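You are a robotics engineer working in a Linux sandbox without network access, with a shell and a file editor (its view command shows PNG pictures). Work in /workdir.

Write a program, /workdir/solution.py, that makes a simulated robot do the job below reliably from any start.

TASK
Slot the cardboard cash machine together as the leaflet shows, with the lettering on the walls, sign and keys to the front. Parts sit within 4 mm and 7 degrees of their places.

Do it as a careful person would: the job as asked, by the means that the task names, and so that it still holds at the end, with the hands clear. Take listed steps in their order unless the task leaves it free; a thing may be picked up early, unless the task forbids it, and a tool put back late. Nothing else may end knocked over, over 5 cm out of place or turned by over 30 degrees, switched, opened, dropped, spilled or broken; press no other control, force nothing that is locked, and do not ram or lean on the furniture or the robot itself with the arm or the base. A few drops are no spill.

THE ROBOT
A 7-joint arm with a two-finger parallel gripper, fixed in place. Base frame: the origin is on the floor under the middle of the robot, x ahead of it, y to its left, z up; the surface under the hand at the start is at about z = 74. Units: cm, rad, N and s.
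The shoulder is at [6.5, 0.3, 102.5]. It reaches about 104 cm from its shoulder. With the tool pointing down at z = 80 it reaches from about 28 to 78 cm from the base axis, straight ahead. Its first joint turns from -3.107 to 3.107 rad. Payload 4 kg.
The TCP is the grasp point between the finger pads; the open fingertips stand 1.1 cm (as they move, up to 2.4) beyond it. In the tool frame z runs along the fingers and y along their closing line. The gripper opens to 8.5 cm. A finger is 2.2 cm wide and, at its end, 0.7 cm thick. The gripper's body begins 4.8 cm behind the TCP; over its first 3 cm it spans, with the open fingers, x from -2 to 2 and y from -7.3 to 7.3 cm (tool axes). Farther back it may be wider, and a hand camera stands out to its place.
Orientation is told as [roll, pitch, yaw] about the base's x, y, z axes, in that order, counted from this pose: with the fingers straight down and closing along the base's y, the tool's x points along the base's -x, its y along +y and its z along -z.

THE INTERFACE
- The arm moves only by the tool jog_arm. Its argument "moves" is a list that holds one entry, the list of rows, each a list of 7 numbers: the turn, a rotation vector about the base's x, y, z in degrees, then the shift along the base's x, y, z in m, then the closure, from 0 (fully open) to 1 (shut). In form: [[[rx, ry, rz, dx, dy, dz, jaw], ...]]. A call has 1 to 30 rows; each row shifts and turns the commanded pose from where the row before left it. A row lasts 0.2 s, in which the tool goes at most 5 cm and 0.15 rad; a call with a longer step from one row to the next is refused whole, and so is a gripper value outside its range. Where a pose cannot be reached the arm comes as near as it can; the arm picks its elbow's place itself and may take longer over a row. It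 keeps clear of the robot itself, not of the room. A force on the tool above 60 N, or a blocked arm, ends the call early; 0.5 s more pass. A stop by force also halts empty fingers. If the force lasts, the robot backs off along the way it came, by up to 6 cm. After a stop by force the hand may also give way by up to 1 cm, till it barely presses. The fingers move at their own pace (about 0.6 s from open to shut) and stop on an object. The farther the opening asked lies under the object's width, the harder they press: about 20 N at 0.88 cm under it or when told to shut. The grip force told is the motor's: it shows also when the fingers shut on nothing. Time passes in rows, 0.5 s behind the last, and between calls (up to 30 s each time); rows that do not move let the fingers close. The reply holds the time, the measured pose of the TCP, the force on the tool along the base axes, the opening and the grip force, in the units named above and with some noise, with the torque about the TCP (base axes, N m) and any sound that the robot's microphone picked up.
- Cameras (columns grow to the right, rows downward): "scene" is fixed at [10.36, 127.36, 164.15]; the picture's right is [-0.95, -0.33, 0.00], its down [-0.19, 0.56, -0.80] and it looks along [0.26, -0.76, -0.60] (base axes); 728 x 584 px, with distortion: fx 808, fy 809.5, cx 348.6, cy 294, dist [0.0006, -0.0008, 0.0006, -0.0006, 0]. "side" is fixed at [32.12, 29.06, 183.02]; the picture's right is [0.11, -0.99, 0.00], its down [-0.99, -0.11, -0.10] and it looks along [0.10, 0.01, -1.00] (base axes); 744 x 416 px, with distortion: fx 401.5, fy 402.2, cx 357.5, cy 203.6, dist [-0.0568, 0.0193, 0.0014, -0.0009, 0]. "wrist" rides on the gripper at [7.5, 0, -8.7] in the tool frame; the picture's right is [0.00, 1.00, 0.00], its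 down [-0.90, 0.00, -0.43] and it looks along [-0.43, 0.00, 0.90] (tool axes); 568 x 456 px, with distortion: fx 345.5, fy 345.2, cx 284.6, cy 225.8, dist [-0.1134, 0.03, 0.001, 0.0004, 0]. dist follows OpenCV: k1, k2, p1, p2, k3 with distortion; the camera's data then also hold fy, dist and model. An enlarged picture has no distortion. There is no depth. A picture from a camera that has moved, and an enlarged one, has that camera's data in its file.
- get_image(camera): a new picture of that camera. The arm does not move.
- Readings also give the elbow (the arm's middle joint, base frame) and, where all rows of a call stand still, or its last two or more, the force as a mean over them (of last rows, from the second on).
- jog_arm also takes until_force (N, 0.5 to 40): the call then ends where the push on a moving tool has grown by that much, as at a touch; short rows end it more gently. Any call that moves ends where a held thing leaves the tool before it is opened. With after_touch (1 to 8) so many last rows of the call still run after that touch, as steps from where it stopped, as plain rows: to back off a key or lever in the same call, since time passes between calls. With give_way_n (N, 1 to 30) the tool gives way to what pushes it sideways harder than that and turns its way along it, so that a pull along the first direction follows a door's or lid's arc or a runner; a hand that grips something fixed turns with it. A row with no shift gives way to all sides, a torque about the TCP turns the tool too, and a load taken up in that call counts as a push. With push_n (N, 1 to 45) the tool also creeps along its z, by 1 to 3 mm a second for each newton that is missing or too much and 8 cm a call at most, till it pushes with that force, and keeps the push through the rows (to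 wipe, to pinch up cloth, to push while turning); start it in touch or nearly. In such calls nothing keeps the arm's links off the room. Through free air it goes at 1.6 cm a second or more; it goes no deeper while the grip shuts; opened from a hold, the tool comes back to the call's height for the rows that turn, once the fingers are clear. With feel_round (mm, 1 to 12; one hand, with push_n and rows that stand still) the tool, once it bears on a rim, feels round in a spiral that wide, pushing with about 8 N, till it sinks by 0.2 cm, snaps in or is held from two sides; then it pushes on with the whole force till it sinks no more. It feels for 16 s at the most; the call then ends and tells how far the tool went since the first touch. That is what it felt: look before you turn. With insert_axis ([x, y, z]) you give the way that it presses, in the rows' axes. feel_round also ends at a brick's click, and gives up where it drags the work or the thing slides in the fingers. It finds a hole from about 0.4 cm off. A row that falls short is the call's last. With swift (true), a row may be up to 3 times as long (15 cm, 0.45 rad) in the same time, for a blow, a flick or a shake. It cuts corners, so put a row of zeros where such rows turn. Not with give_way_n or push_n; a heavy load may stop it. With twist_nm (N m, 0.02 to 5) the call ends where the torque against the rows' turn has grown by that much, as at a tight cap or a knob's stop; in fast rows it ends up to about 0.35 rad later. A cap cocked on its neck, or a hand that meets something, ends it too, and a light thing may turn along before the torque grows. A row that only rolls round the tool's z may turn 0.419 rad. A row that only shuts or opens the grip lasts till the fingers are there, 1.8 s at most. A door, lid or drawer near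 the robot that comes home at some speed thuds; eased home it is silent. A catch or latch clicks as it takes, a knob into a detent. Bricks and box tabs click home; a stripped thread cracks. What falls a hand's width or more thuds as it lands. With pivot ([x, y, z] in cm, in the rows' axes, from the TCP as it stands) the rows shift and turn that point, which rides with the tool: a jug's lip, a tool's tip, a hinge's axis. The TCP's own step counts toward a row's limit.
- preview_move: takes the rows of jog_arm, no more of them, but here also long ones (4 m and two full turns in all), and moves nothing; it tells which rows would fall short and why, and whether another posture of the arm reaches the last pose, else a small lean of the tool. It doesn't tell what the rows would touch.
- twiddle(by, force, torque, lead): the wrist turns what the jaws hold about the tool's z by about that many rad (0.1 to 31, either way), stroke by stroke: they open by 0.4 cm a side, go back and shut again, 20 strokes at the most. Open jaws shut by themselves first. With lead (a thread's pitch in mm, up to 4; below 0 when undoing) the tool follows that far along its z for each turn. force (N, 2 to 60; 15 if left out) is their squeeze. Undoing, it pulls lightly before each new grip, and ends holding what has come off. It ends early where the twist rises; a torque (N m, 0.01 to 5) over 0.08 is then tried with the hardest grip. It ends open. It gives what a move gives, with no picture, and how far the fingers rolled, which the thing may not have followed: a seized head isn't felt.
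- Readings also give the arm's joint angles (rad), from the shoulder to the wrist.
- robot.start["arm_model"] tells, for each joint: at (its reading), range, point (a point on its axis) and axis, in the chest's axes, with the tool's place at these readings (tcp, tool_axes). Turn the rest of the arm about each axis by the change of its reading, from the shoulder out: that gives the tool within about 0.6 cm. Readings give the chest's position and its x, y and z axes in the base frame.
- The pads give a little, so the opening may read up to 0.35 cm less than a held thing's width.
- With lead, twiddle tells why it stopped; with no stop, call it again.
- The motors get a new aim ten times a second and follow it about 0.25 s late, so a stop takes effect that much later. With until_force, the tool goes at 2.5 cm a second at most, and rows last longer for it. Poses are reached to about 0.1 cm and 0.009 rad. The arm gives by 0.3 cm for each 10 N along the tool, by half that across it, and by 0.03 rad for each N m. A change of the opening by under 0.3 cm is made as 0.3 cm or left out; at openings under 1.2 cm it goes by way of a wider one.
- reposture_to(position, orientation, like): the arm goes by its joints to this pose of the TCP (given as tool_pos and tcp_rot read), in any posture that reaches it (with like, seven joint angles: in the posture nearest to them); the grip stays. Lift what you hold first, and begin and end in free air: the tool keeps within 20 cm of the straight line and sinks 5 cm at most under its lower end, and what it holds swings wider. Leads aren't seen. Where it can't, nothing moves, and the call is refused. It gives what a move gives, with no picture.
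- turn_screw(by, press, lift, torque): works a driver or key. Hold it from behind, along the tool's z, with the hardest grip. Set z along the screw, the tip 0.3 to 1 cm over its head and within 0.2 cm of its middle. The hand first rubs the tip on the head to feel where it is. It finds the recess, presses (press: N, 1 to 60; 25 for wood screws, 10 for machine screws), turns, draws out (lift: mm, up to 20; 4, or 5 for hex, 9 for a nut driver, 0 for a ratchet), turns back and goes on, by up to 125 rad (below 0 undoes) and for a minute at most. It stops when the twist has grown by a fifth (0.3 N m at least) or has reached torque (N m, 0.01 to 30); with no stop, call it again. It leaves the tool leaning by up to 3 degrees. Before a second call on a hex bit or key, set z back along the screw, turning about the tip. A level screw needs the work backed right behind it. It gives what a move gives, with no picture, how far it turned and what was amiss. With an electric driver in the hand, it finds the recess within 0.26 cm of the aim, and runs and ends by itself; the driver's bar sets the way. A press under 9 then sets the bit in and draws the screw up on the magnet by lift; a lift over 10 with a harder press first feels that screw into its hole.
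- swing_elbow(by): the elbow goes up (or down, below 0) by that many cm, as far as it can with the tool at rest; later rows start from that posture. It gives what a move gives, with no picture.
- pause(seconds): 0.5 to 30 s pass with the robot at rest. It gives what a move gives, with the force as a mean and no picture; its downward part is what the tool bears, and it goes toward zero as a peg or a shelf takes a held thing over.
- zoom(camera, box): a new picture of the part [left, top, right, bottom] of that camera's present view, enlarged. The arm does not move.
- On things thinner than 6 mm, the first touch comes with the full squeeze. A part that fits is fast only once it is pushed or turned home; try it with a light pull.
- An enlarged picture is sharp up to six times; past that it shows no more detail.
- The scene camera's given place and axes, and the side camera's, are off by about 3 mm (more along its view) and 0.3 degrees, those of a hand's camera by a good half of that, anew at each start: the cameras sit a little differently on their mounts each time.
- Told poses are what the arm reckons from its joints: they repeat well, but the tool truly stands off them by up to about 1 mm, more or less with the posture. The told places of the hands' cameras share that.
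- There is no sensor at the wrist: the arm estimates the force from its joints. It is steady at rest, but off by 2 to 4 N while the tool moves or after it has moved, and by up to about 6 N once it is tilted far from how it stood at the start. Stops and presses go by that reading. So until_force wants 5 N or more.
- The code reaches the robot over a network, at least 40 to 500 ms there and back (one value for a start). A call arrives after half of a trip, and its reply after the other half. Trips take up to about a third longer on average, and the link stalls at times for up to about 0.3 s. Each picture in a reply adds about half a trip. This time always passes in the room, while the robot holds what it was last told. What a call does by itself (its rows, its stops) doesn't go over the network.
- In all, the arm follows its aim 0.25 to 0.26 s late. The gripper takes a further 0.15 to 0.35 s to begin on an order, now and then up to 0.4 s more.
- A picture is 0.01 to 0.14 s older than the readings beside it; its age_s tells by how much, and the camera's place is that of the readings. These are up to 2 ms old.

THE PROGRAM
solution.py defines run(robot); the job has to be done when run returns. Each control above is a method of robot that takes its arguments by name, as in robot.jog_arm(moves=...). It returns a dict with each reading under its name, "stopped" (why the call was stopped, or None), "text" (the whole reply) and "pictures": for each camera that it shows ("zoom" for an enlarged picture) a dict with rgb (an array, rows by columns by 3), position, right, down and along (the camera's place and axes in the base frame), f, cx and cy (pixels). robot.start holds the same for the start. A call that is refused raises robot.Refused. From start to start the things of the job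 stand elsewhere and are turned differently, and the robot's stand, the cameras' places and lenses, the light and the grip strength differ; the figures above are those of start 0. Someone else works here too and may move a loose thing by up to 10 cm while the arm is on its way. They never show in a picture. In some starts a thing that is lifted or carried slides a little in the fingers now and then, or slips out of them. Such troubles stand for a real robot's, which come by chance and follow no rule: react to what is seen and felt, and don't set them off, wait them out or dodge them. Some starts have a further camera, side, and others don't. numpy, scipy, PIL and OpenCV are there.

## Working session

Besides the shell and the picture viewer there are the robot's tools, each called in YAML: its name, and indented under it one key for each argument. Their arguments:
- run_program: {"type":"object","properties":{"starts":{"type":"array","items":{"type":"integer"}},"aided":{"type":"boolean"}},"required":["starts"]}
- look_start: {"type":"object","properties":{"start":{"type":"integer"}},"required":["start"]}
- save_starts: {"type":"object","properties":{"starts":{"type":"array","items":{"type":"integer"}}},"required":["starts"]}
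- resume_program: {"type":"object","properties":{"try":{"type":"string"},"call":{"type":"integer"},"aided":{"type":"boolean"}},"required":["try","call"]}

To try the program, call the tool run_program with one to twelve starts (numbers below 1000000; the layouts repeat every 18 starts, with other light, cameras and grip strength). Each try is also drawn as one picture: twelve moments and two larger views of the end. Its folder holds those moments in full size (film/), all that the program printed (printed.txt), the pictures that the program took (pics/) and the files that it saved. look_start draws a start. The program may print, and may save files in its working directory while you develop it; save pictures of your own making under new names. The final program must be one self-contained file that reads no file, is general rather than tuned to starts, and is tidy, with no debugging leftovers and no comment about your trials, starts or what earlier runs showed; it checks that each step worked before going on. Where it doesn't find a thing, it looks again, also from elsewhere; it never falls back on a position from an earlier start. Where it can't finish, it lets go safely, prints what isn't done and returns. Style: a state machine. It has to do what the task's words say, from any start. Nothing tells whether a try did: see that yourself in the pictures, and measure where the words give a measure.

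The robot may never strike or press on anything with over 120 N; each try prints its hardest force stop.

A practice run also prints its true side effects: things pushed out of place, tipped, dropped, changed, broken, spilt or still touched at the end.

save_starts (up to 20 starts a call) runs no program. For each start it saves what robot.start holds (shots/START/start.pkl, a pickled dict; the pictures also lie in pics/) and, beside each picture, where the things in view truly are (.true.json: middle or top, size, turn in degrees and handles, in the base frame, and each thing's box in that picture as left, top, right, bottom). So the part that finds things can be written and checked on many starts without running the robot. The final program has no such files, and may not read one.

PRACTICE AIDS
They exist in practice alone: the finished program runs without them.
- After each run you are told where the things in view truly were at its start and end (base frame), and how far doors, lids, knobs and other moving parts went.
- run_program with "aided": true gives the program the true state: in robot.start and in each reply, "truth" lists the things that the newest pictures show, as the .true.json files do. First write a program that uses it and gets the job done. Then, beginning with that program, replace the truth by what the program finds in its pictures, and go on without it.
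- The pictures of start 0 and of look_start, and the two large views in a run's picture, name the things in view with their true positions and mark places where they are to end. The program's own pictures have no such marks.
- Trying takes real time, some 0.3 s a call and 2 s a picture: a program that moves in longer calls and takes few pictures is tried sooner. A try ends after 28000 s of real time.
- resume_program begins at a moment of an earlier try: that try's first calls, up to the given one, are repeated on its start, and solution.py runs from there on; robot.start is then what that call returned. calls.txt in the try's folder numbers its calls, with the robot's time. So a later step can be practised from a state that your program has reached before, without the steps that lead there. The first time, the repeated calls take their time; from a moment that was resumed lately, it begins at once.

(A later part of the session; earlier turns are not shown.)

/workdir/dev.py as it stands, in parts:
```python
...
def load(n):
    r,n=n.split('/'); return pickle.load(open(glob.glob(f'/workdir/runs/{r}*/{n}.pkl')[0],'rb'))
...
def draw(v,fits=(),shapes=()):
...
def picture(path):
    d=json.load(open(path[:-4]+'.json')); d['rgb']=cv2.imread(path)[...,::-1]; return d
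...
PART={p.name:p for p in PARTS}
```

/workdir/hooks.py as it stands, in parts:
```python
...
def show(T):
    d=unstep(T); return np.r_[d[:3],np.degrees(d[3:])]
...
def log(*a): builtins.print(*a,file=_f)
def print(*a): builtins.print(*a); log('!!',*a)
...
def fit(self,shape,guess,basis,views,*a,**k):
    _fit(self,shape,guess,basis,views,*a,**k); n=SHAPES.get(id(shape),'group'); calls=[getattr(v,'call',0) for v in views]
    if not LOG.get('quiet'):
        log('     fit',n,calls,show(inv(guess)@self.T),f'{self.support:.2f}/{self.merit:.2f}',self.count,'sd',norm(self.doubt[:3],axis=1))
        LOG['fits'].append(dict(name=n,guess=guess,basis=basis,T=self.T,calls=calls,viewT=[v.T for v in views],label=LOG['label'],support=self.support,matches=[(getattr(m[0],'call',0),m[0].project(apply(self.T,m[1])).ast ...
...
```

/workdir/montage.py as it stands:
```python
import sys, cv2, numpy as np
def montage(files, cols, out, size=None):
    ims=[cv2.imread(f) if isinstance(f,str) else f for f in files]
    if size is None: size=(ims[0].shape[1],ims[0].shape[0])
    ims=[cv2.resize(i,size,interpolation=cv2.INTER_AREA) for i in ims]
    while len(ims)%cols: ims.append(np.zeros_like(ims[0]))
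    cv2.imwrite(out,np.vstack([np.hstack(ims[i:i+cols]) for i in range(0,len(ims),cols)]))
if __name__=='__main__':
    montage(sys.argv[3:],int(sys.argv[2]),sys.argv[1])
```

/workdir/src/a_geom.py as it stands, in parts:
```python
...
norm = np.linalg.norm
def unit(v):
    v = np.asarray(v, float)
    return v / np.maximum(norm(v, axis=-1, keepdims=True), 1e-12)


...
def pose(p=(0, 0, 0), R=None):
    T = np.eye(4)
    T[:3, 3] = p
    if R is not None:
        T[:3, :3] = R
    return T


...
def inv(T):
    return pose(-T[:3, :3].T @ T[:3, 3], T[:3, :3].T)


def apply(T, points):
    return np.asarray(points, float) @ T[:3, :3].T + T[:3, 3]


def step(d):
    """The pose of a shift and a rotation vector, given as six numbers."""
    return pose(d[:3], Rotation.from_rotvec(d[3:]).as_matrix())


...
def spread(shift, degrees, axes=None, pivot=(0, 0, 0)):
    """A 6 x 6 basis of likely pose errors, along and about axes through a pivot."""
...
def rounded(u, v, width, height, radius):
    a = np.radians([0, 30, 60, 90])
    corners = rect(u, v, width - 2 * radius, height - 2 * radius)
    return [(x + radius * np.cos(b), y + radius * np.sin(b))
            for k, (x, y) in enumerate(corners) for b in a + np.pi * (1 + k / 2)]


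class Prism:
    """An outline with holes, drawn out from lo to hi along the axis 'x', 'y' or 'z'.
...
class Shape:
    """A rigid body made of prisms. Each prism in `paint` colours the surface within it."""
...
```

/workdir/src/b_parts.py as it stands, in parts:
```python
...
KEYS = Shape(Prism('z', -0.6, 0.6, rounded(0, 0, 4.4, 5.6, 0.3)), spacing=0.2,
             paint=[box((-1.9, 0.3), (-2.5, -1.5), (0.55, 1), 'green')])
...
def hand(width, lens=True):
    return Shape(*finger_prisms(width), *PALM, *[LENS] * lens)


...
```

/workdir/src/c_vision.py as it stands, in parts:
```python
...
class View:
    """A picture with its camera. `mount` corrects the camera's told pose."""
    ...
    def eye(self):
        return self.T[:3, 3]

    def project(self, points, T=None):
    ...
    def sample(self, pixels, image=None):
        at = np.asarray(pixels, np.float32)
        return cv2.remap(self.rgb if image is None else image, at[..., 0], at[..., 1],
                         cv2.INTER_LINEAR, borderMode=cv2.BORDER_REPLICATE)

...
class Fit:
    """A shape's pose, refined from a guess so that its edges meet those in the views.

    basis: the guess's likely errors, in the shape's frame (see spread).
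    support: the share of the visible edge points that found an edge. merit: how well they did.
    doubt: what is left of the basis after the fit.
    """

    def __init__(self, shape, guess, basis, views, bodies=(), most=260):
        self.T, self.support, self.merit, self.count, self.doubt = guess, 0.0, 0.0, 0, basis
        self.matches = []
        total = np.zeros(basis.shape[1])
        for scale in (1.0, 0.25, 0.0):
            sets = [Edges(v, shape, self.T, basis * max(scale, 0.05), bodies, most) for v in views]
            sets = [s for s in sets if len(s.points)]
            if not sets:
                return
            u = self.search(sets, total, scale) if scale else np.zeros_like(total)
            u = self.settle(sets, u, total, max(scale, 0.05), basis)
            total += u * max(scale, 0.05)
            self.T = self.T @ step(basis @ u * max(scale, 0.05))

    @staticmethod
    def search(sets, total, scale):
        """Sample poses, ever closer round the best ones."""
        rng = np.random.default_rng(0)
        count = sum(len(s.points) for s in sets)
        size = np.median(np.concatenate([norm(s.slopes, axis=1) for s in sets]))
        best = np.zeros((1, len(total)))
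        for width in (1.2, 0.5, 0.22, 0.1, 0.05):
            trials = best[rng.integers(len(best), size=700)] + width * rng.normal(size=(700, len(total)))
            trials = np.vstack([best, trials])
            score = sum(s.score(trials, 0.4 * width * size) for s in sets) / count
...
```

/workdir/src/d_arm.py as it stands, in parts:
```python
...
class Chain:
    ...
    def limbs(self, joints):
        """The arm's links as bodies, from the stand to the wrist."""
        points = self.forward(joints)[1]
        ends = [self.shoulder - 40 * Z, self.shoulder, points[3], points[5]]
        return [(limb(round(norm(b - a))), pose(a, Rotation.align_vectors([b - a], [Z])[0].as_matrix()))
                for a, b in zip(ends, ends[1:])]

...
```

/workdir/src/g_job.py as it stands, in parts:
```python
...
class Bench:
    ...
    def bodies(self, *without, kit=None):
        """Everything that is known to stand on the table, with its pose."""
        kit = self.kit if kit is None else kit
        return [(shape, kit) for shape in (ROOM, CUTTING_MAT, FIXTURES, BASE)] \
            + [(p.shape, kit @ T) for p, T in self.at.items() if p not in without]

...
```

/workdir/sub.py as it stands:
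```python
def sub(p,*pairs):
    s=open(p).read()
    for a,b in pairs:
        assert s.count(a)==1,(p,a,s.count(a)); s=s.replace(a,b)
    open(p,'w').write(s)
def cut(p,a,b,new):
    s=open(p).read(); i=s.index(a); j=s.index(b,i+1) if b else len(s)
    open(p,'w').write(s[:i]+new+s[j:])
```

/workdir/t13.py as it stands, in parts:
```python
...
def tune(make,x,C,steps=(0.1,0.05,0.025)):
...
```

View /workdir/v/o.png

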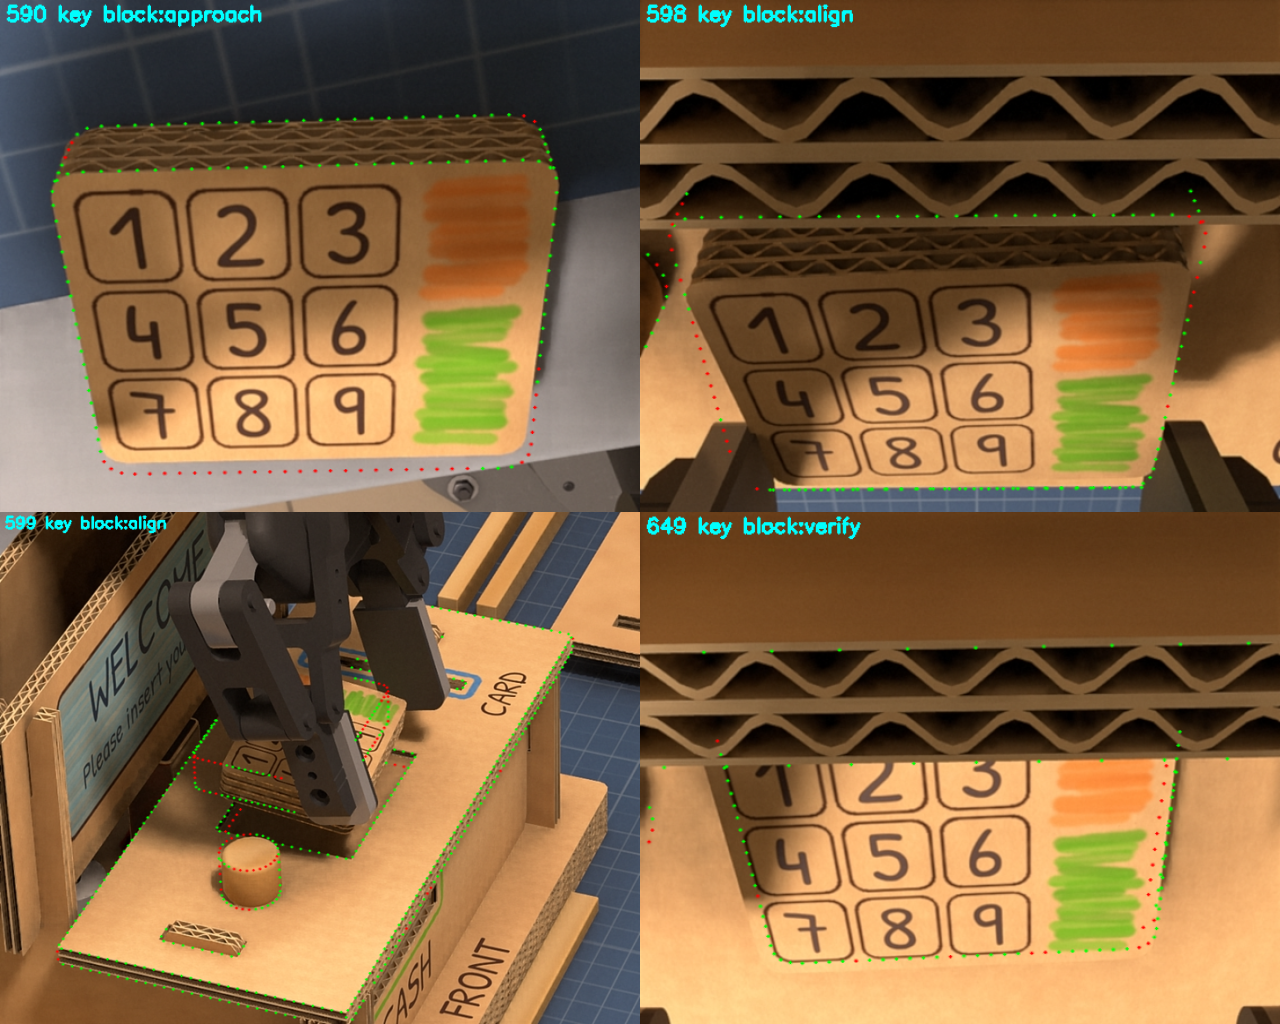

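```bash
cd /workdir
cat > replay.py <<'E'
from dev import *
import io,zlib,sys
def restore(data):
    class U(pickle.Unpickler):
        def persistent_load(self,i): return {'part':lambda:PART[i[1]],'robot':lambda:None,'none':lambda:None,'rack':lambda:PART[i[1]].rack,'class':lambda:globals()[i[1]]}[i[0]]()
    return U(io.BytesIO(zlib.decompress(data))).load()
def moments(run,state,parts=None,first=False):
    """job at the beginning of each such state, with eyes that give the recorded views"""
    d='runs/'+run; L=pickle.load(open(d+'/log.pkl','rb'))
    files=sorted(f for f in glob.glob(d+'/pics/*.png') if not os.path.basename(f).startswith('000'))
    S=L['states']; done=set()
    for k,(call,label,data) in enumerate(S):
        name,st=label.split(':')
        if st!=state or (parts and not any(p in name for p in parts)) or (first and label in done): continue
        done.add(label)
        end=S[k+1][0] if k+1<len(S) else 1e9
        ms=[(f,m) for f,m in zip(files,L['views']) if call<m['call']<=end]
        if not ms: continue
        j=restore(data); j.views=[]; j.call=call; j.run_name=run
        for f,m in ms:
            v=View(picture(f)); v.T=m['T'].copy(); v.name=m['name']; v.call=m['call']; v.file=f
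            v.hand=[(hand(round(m['width'],1),m['name']!='wrist'),m['tool'])]+(j.arm.chain.limbs(m['joints']) if m['name']!='wrist' else [])
            j.views.append(v)
        m=ms[0][1]; j.arm.tool,j.arm.width,j.arm.joints=m['tool'],m['width'],m['joints']
        j.eyes.look=lambda name,points=None,j=j: next(v for v in j.views if v.name==name)
        j.old=[f for f in L['fits'] if f['calls'] and call<f['calls'][0]<=end]
        yield j
def fmt(a): return '['+' '.join(f'{x:5.2f}' for x in a)+']'
E
cat > t16.py <<'E'
from replay import *
def old_search(sets,total,scale): return OLD(sets,total,scale)
OLD=Fit.search
def make(widths,n,k,keep):
    def search(sets,total,scale):
        rng=np.random.default_rng(SEED[0]); slopes=np.vstack([s.slopes for s in sets]); size=np.median(norm(slopes,axis=1))
        H=slopes.T@slopes/len(slopes)/size**2; best=np.zeros((1,len(total)))
        for w in widths:
            L=np.linalg.cholesky(np.linalg.inv(k*H/w**2+np.eye(len(total))/(1.2**2 if w>1 else (1.2*w)**1)))
            trials=np.vstack([best,best[rng.integers(len(best),size=n)]+rng.normal(size=(n,len(total)))@L.T])
            score=sum(s.score(trials,0.4*w*size) for s in sets)/len(slopes)-0.004*((total+scale*trials)**2).sum(1)
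            best=trials[np.argsort(-score)[:keep if w>0.2 else 6]]
        return best[0]
    return search
SEED=[0]
C=[]
for r in ['014_start0','014_start3','014_start9']:
    for j in moments(r,'approach',first=True):
        if j.part.rack is None: C.append((j,j.part.shape,j.bench.kit@j.bench.at[j.part],j.views[:1],j.bench.bodies(j.part)))
rng=np.random.default_rng(1); B=spread(0.35,3.5)
G=[[T@step(spread(0.15,2)@rng.normal(size=6)) for _ in range(3)] for j,s,T,v,b in C]
res={}
for name,f in dict(old=OLD,a=make((1.2,.5,.22,.1,.05),700,3,24),b=make((1.2,.7,.4,.22,.13,.08,.05),1500,3,40),c=make((1.2,.7,.4,.22,.13,.08,.05),1500,1,40)).items():
    Fit.search=staticmethod(f); t=time.time()
    res[name]=np.array([[Fit(s,g,B,v,b).merit for g in gs] for (j,s,T,v,b),gs in zip(C,G)]); print(name,round((time.time()-t)/len(C)/3,2),res[name].mean().round(3))
top=np.max([r.max(1) for r in res.values()],0)
for name,r in res.items(): print(name,(r>top[:,None]-0.02).mean().round(2))
for i,c in enumerate(C): print(c[0].part.name[:8].ljust(8),*[fmt(r[i]) for r in res.values()])
E
python t16.py
```

```text
old 0.03 0.678
a 0.03 0.679
b 0.04 0.678
c 0.04 0.679
old 0.88
a 0.83
b 0.81
c 0.83
battery  [ 0.64  0.54  0.64] [ 0.64  0.64  0.64] [ 0.64  0.64  0.64] [ 0.64  0.64  0.64]
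motor    [ 0.52  0.53  0.53] [ 0.53  0.53  0.52] [ 0.53  0.53  0.53] [ 0.53  0.53  0.53]
receipt  [ 0.73  0.74  0.74] [ 0.73  0.74  0.74] [ 0.73  0.74  0.74] [ 0.73  0.74  0.74]
card sle [ 0.67  0.66  0.67] [ 0.66  0.66  0.67] [ 0.66  0.66  0.67] [ 0.67  0.66  0.67]
money    [ 0.73  0.73  0.73] [ 0.73  0.73  0.68] [ 0.73  0.73  0.73] [ 0.73  0.73  0.73]
key bloc [ 0.59  0.58  0.59] [ 0.59  0.58  0.52] [ 0.58  0.48  0.52] [ 0.58  0.59  0.59]
battery  [ 0.62  0.62  0.35] [ 0.58  0.62  0.48] [ 0.63  0.62  0.48] [ 0.62  0.64  0.38]
motor    [ 0.64  0.64  0.63] [ 0.64  0.64  0.64] [ 0.64  0.64  0.63] [ 0.64  0.64  0.63]
receipt  [ 0.83  0.84  0.83] [ 0.83  0.84  0.83] [ 0.83  0.84  0.83] [ 0.83  0.84  0.83]
card sle [ 0.71  0.71  0.71] [ 0.71  0.71  0.71] [ 0.71  0.71  0.71] [ 0.71  0.71  0.71]
money    [ 0.77  0.77  0.77] [ 0.77  0.77  0.77] [ 0.77  0.77  0.77] [ 0.75  0.77  0.77]
battery  [ 0.50  0.66  0.66] [ 0.66  0.63  0.66] [ 0.63  0.61  0.60] [ 0.64  0.60  0.66]
motor    [ 0.73  0.72  0.73] [ 0.73  0.73  0.73] [ 0.73  0.73  0.73] [ 0.73  0.72  0.73]
receipt  [ 0.74  0.74  0.75] [ 0.74  0.74  0.75] [ 0.74  0.74  0.75] [ 0.74  0.74  0.75]
card sle [ 0.77  0.67  0.76] [ 0.76  0.60  0.70] [ 0.76  0.60  0.70] [ 0.76  0.60  0.70]
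money    [ 0.68  0.71  0.75] [ 0.66  0.76  0.75] [ 0.68  0.76  0.75] [ 0.68  0.71  0.75]
```

```bash
cd /workdir && python - <<'E'
from sub import *
sub('src/c_vision.py',
('''    doubt: what is left of the basis after the fit.
    """

    def __init__(self, shape, guess, basis, views, bodies=(), most=260):
        self.T, self.support, self.merit, self.count, self.doubt = guess, 0.0, 0.0, 0, basis
        self.matches = []
        total = np.zeros(basis.shape[1])
''','''    doubt: what is left of the basis after the fit. seed: above 0, the search sets out from a random pose.
    """

    def __init__(self, shape, guess, basis, views, bodies=(), most=260, seed=0):
        rng = np.random.default_rng(seed)
        total = rng.normal(size=basis.shape[1]) * 0.8 * (seed > 0)
        self.T, self.support, self.merit, self.count, self.doubt = guess @ step(basis @ total), 0.0, 0.0, 0, basis
        self.matches = []
'''),
('self.search(sets, total, scale) if','self.search(sets, total, scale, rng) if'),
('''* max(scale, 0.05))

    @staticmethod
    def search(sets, total, scale):
        """Sample poses, ever closer round the best ones."""
        rng = np.random.default_rng(0)
''','''* max(scale, 0.05))
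        self.merit -= 0.002 * total @ total

    @classmethod
    def best(cls, *arguments):
        """The best of several fits that set out from different poses."""
        return max((cls(*arguments, seed=seed) for seed in range(8)), key=lambda fit: fit.merit)

    @staticmethod
    def search(sets, total, scale, rng):
        """Sample poses, ever closer round the best ones."""
'''))
sub('t13.py',('def search(sets,total,scale):','def search(sets,total,scale,rng):'))
E
cat > t17.py <<'E'
from replay import *
j=next(moments('014_start0','approach',['key']))
T=j.bench.kit@j.bench.at[j.part]; v=j.views[0]
f=Fit.best(KEYS,T,spread(0.35,4),[v],j.bench.bodies(j.part)); f=Fit.best(KEYS,f.T,spread(0.1,1.5),[v],j.bench.bodies(j.part)); print(f.support,f.merit,show(inv(T)@f.T))
s=160
u,w=np.meshgrid(np.arange(3.0,-3.0,-1/s),np.arange(2.4,-2.4,-1/s))
im=v.sample(v.project(apply(f.T,np.stack([w,u,np.full_like(u,0.6)],-1))))[...,::-1].clip(0,255).astype(np.uint8).copy()
g=im.astype(float).mean(2)
from scipy.signal import find_peaks
for x in (1.3,0,-1.3):
    r=g[int((2.4-x-0.3)*s):int((2.4-x+0.3)*s)].mean(0); p,_=find_peaks(-r,prominence=35); print('x',x,(3-p/s).round(2))
for y in (1.95,0.65,-0.65):
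    r=g[:,int((3-y-0.25)*s):int((3-y+0.25)*s)].mean(1); p,_=find_peaks(-r,prominence=35); print('y',y,(2.4-p/s).round(2))
for k in np.arange(-3,3.1,0.5):
    cv2.line(im,(int((3-k)*s),0),(int((3-k)*s),12),(0,255,255)); cv2.line(im,(0,int((2.4-k)*s)),(12,int((2.4-k)*s)),(0,255,255))
montage([draw(v,[f]),im],2,'v/o.png',(800,640))
E
python t17.py
```

```text
0.8951612903225806 0.5869055243637656 [-0.597 -0.177 -0.365  0.896  4.44   0.781]
x 1.3 [ 2.82  2.16  1.68  1.52  0.82  0.36  0.21 -0.52 -0.95]
x 0 [ 2.78  2.34  2.08  1.64  1.49  0.76  0.34  0.19 -0.24 -0.96 -2.28 -2.84]
x -1.3 [ 2.74  2.12  1.61  1.46  1.06  0.77  0.33  0.17 -0.26 -0.52 -0.97 -2.38]
y 1.95 [ 1.91  0.71  0.55 -0.63 -0.79 -1.95]
y 0.65 [ 1.92  0.95  0.71  0.56 -0.62 -0.78 -1.71 -1.96]
y -0.65 [ 1.92  0.72  0.56 -0.62 -0.79 -1.34 -1.96]
```

View /workdir/v/o.png

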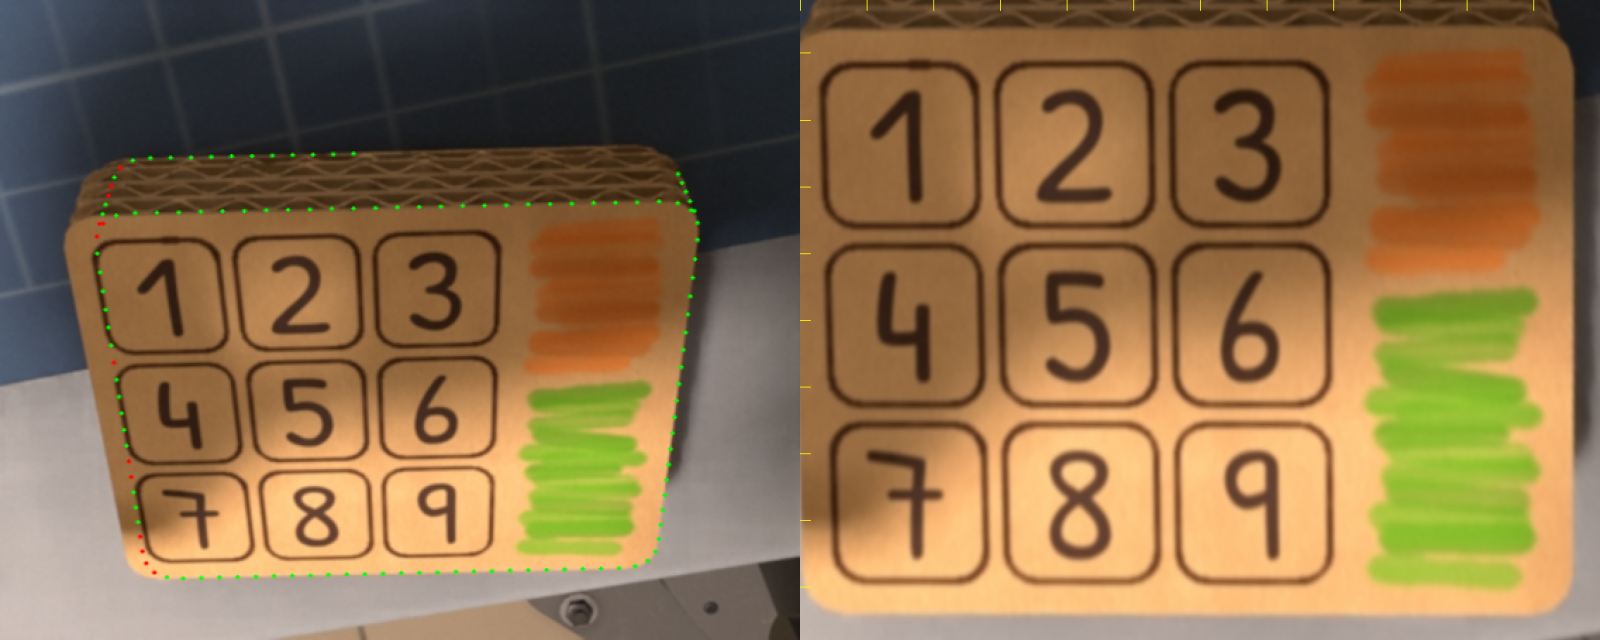

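```bash
cd /workdir && cat > t17.py <<'E'
from replay import *
from scipy.signal import find_peaks
j=next(moments('014_start0','approach',['key']))
T=j.bench.kit@j.bench.at[j.part]; v=j.views[0]; print(show(T),v.size)
k=v.size[0]/800
L={'back':[(150,212),(650,203.5)],'front':[(180,578),(620,570)],'left':[(70,260),(124,545)],'right':[(696,240),(661,540)]}
pts={}
for n,(a,b) in L.items():
    a,b=np.array(a)*k,np.array(b)*k; nn=unit((b-a)[::-1]*[1,-1]); P=a+np.linspace(0,1,20)[:,None]*(b-a); t=np.arange(-4,4.1,0.25)
    pr=v.sample(P[:,None]+t[:,None]*nn); g=norm(pr[:,4:]-pr[:,:-4],axis=2); pts[n]=P+t[2:-2][g.argmax(1)][:,None]*nn
def res(x):
    P=T@step(x[:6])@pose((0,0,.6)); out=[]
    for n,(ax,val) in dict(back=(0,x[6]/2),front=(0,-x[6]/2),left=(1,2.8),right=(1,-2.8)).items():
        rays=np.c_[(pts[n]-v.centre)/v.f,np.ones(20)]@v.T[:3,:3].T@P[:3,:3]; e=apply(inv(P),v.eye); q=e-rays*(e[2]/rays[:,2:]); out.append(q[:,ax]-val)
    return np.concatenate(out)/0.01
r=least_squares(res,np.r_[np.zeros(6),4.4],loss='soft_l1'); print(r.x,np.median(abs(r.fun))); F=T@step(r.x[:6]); print(show(F),'tilt',np.degrees(np.arccos(F[2,2])))
r2=least_squares(lambda x:res(np.r_[x,4.4]),np.zeros(6),loss='soft_l1'); F2=T@step(r2.x); print(np.median(abs(r2.fun)),show(F2),'tilt',np.degrees(np.arccos(F2[2,2])))
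s=160
u,w=np.meshgrid(np.arange(3.0,-3.0,-1/s),np.arange(2.4,-2.4,-1/s))
im=v.sample(v.project(apply(F,np.stack([w,u,np.full_like(u,0.6)],-1))))[...,::-1].clip(0,255).astype(np.uint8).copy()
g=im.astype(float).mean(2)
for x in (1.3,0,-1.3):
    r=g[int((2.4-x-0.3)*s):int((2.4-x+0.3)*s)].mean(0); p,_=find_peaks(-r,prominence=35); print('x',x,(3-p/s).round(2))
for y in (1.95,0.65,-0.65):
    r=g[:,int((3-y-0.25)*s):int((3-y+0.25)*s)].mean(1); p,_=find_peaks(-r,prominence=35); print('y',y,(2.4-p/s).round(2))
montage([draw(v,[],[(KEYS,F2)]),im],2,'v/o.png',(800,640))
E
python t17.py
```

```text
[ 33.365  18.338  75.326   1.872 -17.51  -12.594] [568 453]
[-0.226 -0.051  0.093 -0.003  0.013  0.029  4.429] 0.3150145832409468
[ 33.116  18.338  75.345   1.528 -16.765 -10.982] tilt 16.808467657486176
0.30929835122799343 [ 33.116  18.338  75.347   1.563 -16.308 -10.969] tilt 16.35778303659491
x 1.3 [ 2.55  1.91  1.45  1.3   0.62  0.2   0.05 -0.64 -1.05]
x 0 [ 2.55  2.12  1.87  1.45  1.3   0.6   0.2   0.05 -0.35 -1.05 -1.92 -2.84]
x -1.3 [ 2.55  1.94  1.45  1.3   0.91  0.62  0.2   0.05 -0.36 -0.62 -1.05 -2.39]
y 1.95 [ 1.94  0.74  0.59 -0.1  -0.61 -0.76 -1.04 -1.29 -1.96]
y 0.65 [ 1.94  1.67  0.97  0.74  0.59  0.34  0.05 -0.61 -0.76 -1.02 -1.27 -1.72 -1.96]
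y -0.65 [ 1.94  0.74  0.59 -0.05 -0.61 -0.76 -1.02 -1.34 -1.96]
```

View /workdir/v/o.png

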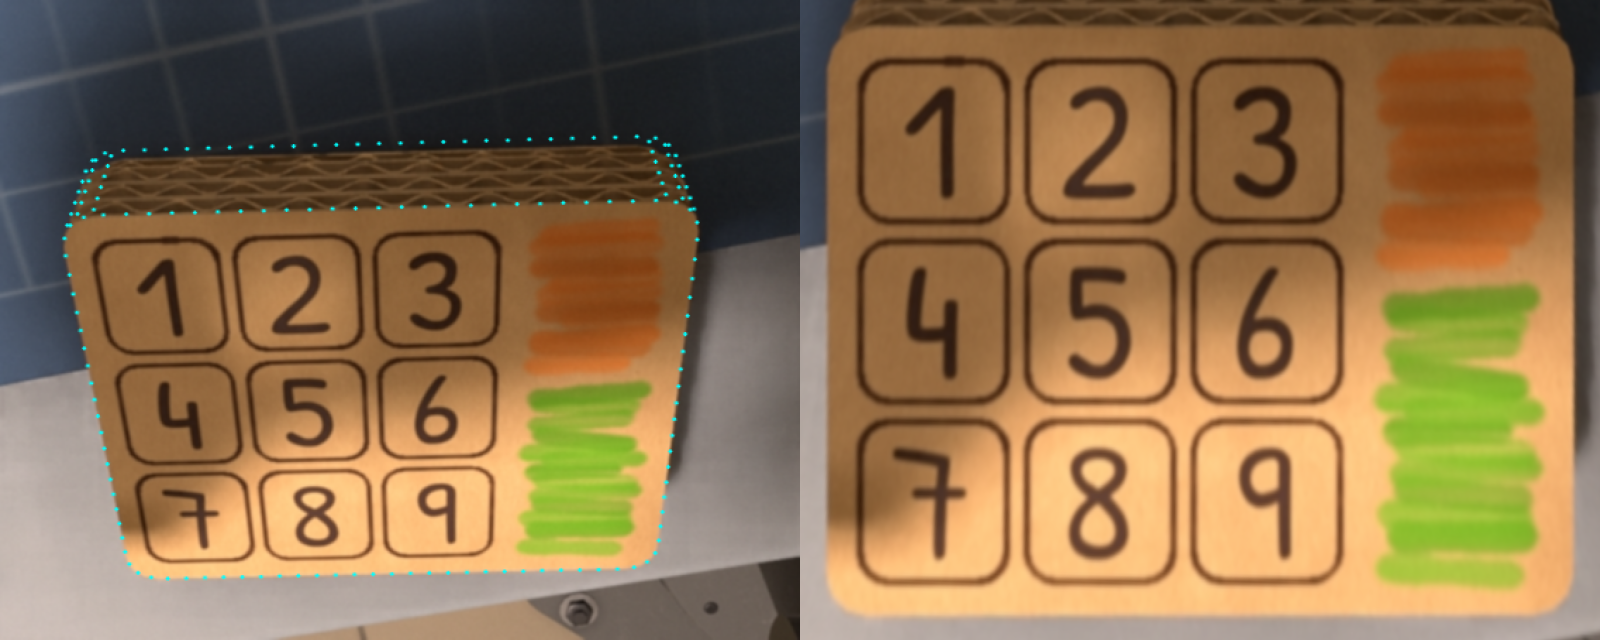

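```bash
cd /workdir && cat > t18.py <<'E'
from replay import *
import t13
j=next(moments('014_start0','approach',['key'])); F=step(np.r_[33.116,18.338,75.347,np.radians([1.563,-16.308,-10.969])])
def keys(a,b,h,r,line):
    return Shape(Prism('z',h,0.6,rounded(0,0,4.4,5.6,r)),Prism('z',-0.6,h+.02,rounded(0,0,a,b,r),rims=(True,False)),
        *(Prism('z',0.6,0.602,rounded(x,y,1.2+line,1.1+line,0.3),rims=(False,True)) for x in (-1.35,0,1.35) for y in (2,0.75,-0.5)),spacing=0.2)
S=keys(4.2,5.4,-0.3,0.3,0.05)
C=[[j.views[:1],F]]
for j in moments('014_start0','align',['key']):
    g=[f for f in j.old if f['name']=='KEYS'][0]
    for v,T in zip(j.views,g['viewT']): v.T=T
    f=Fit.best(S,g['guess'],spread(0.3,3),j.views,(),400); f=Fit.best(S,f.T,spread(0.1,1),j.views,(),400); print(j.call,f.support,f.merit,show(inv(g['guess'])@f.T))
    C.append([j.views,f.T])
x=t13.tune(keys,[4.2,5.4,-0.3,0.3,0.05],C[:3])
ims=[]
for vs,T in C[:2]:
    f=Fit(keys(*x),T,spread(0.05,0.5),vs,(),900); ims+=[draw(v,[f]) for v in vs]
im=cv2.imread(C[1][0][1].file); ims.append(im[150:330,160:390])
montage(ims,2,'v/o.png',(760,608))
E
python t18.py
```

```text
597 0.9302325581395349 0.5811850795999393 [ 0.1   -0.074 -0.038 -1.823 -8.928  4.35 ]
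608 0.8457538994800693 0.5341527365262005 [-0.408 -0.017 -0.365  0.709  0.369  3.981]
616 0.5210084033613446 0.3063089832479119 [-0.211 -0.063 -0.086 -1.205 -0.344  3.313]
624 0.5745762711864407 0.34753040779236777 [ 0.072  0.05  -0.216 -0.449  1.111  3.415]
632 0.6320272572402045 0.38835223453449635 [-0.111 -0.023 -0.125  0.294  0.272  3.349]
640 0.6821305841924399 0.4172605400873616 [-0.089 -0.023 -0.081  0.287 -0.046  3.049]
0.1 [ 4.1   5.4  -0.3   0.3   0.05] 0.755
0.05 [ 4.1   5.4  -0.3   0.3   0.05] 0.755
0.025 [ 4.1    5.425 -0.3    0.3    0.05 ] 0.758
```

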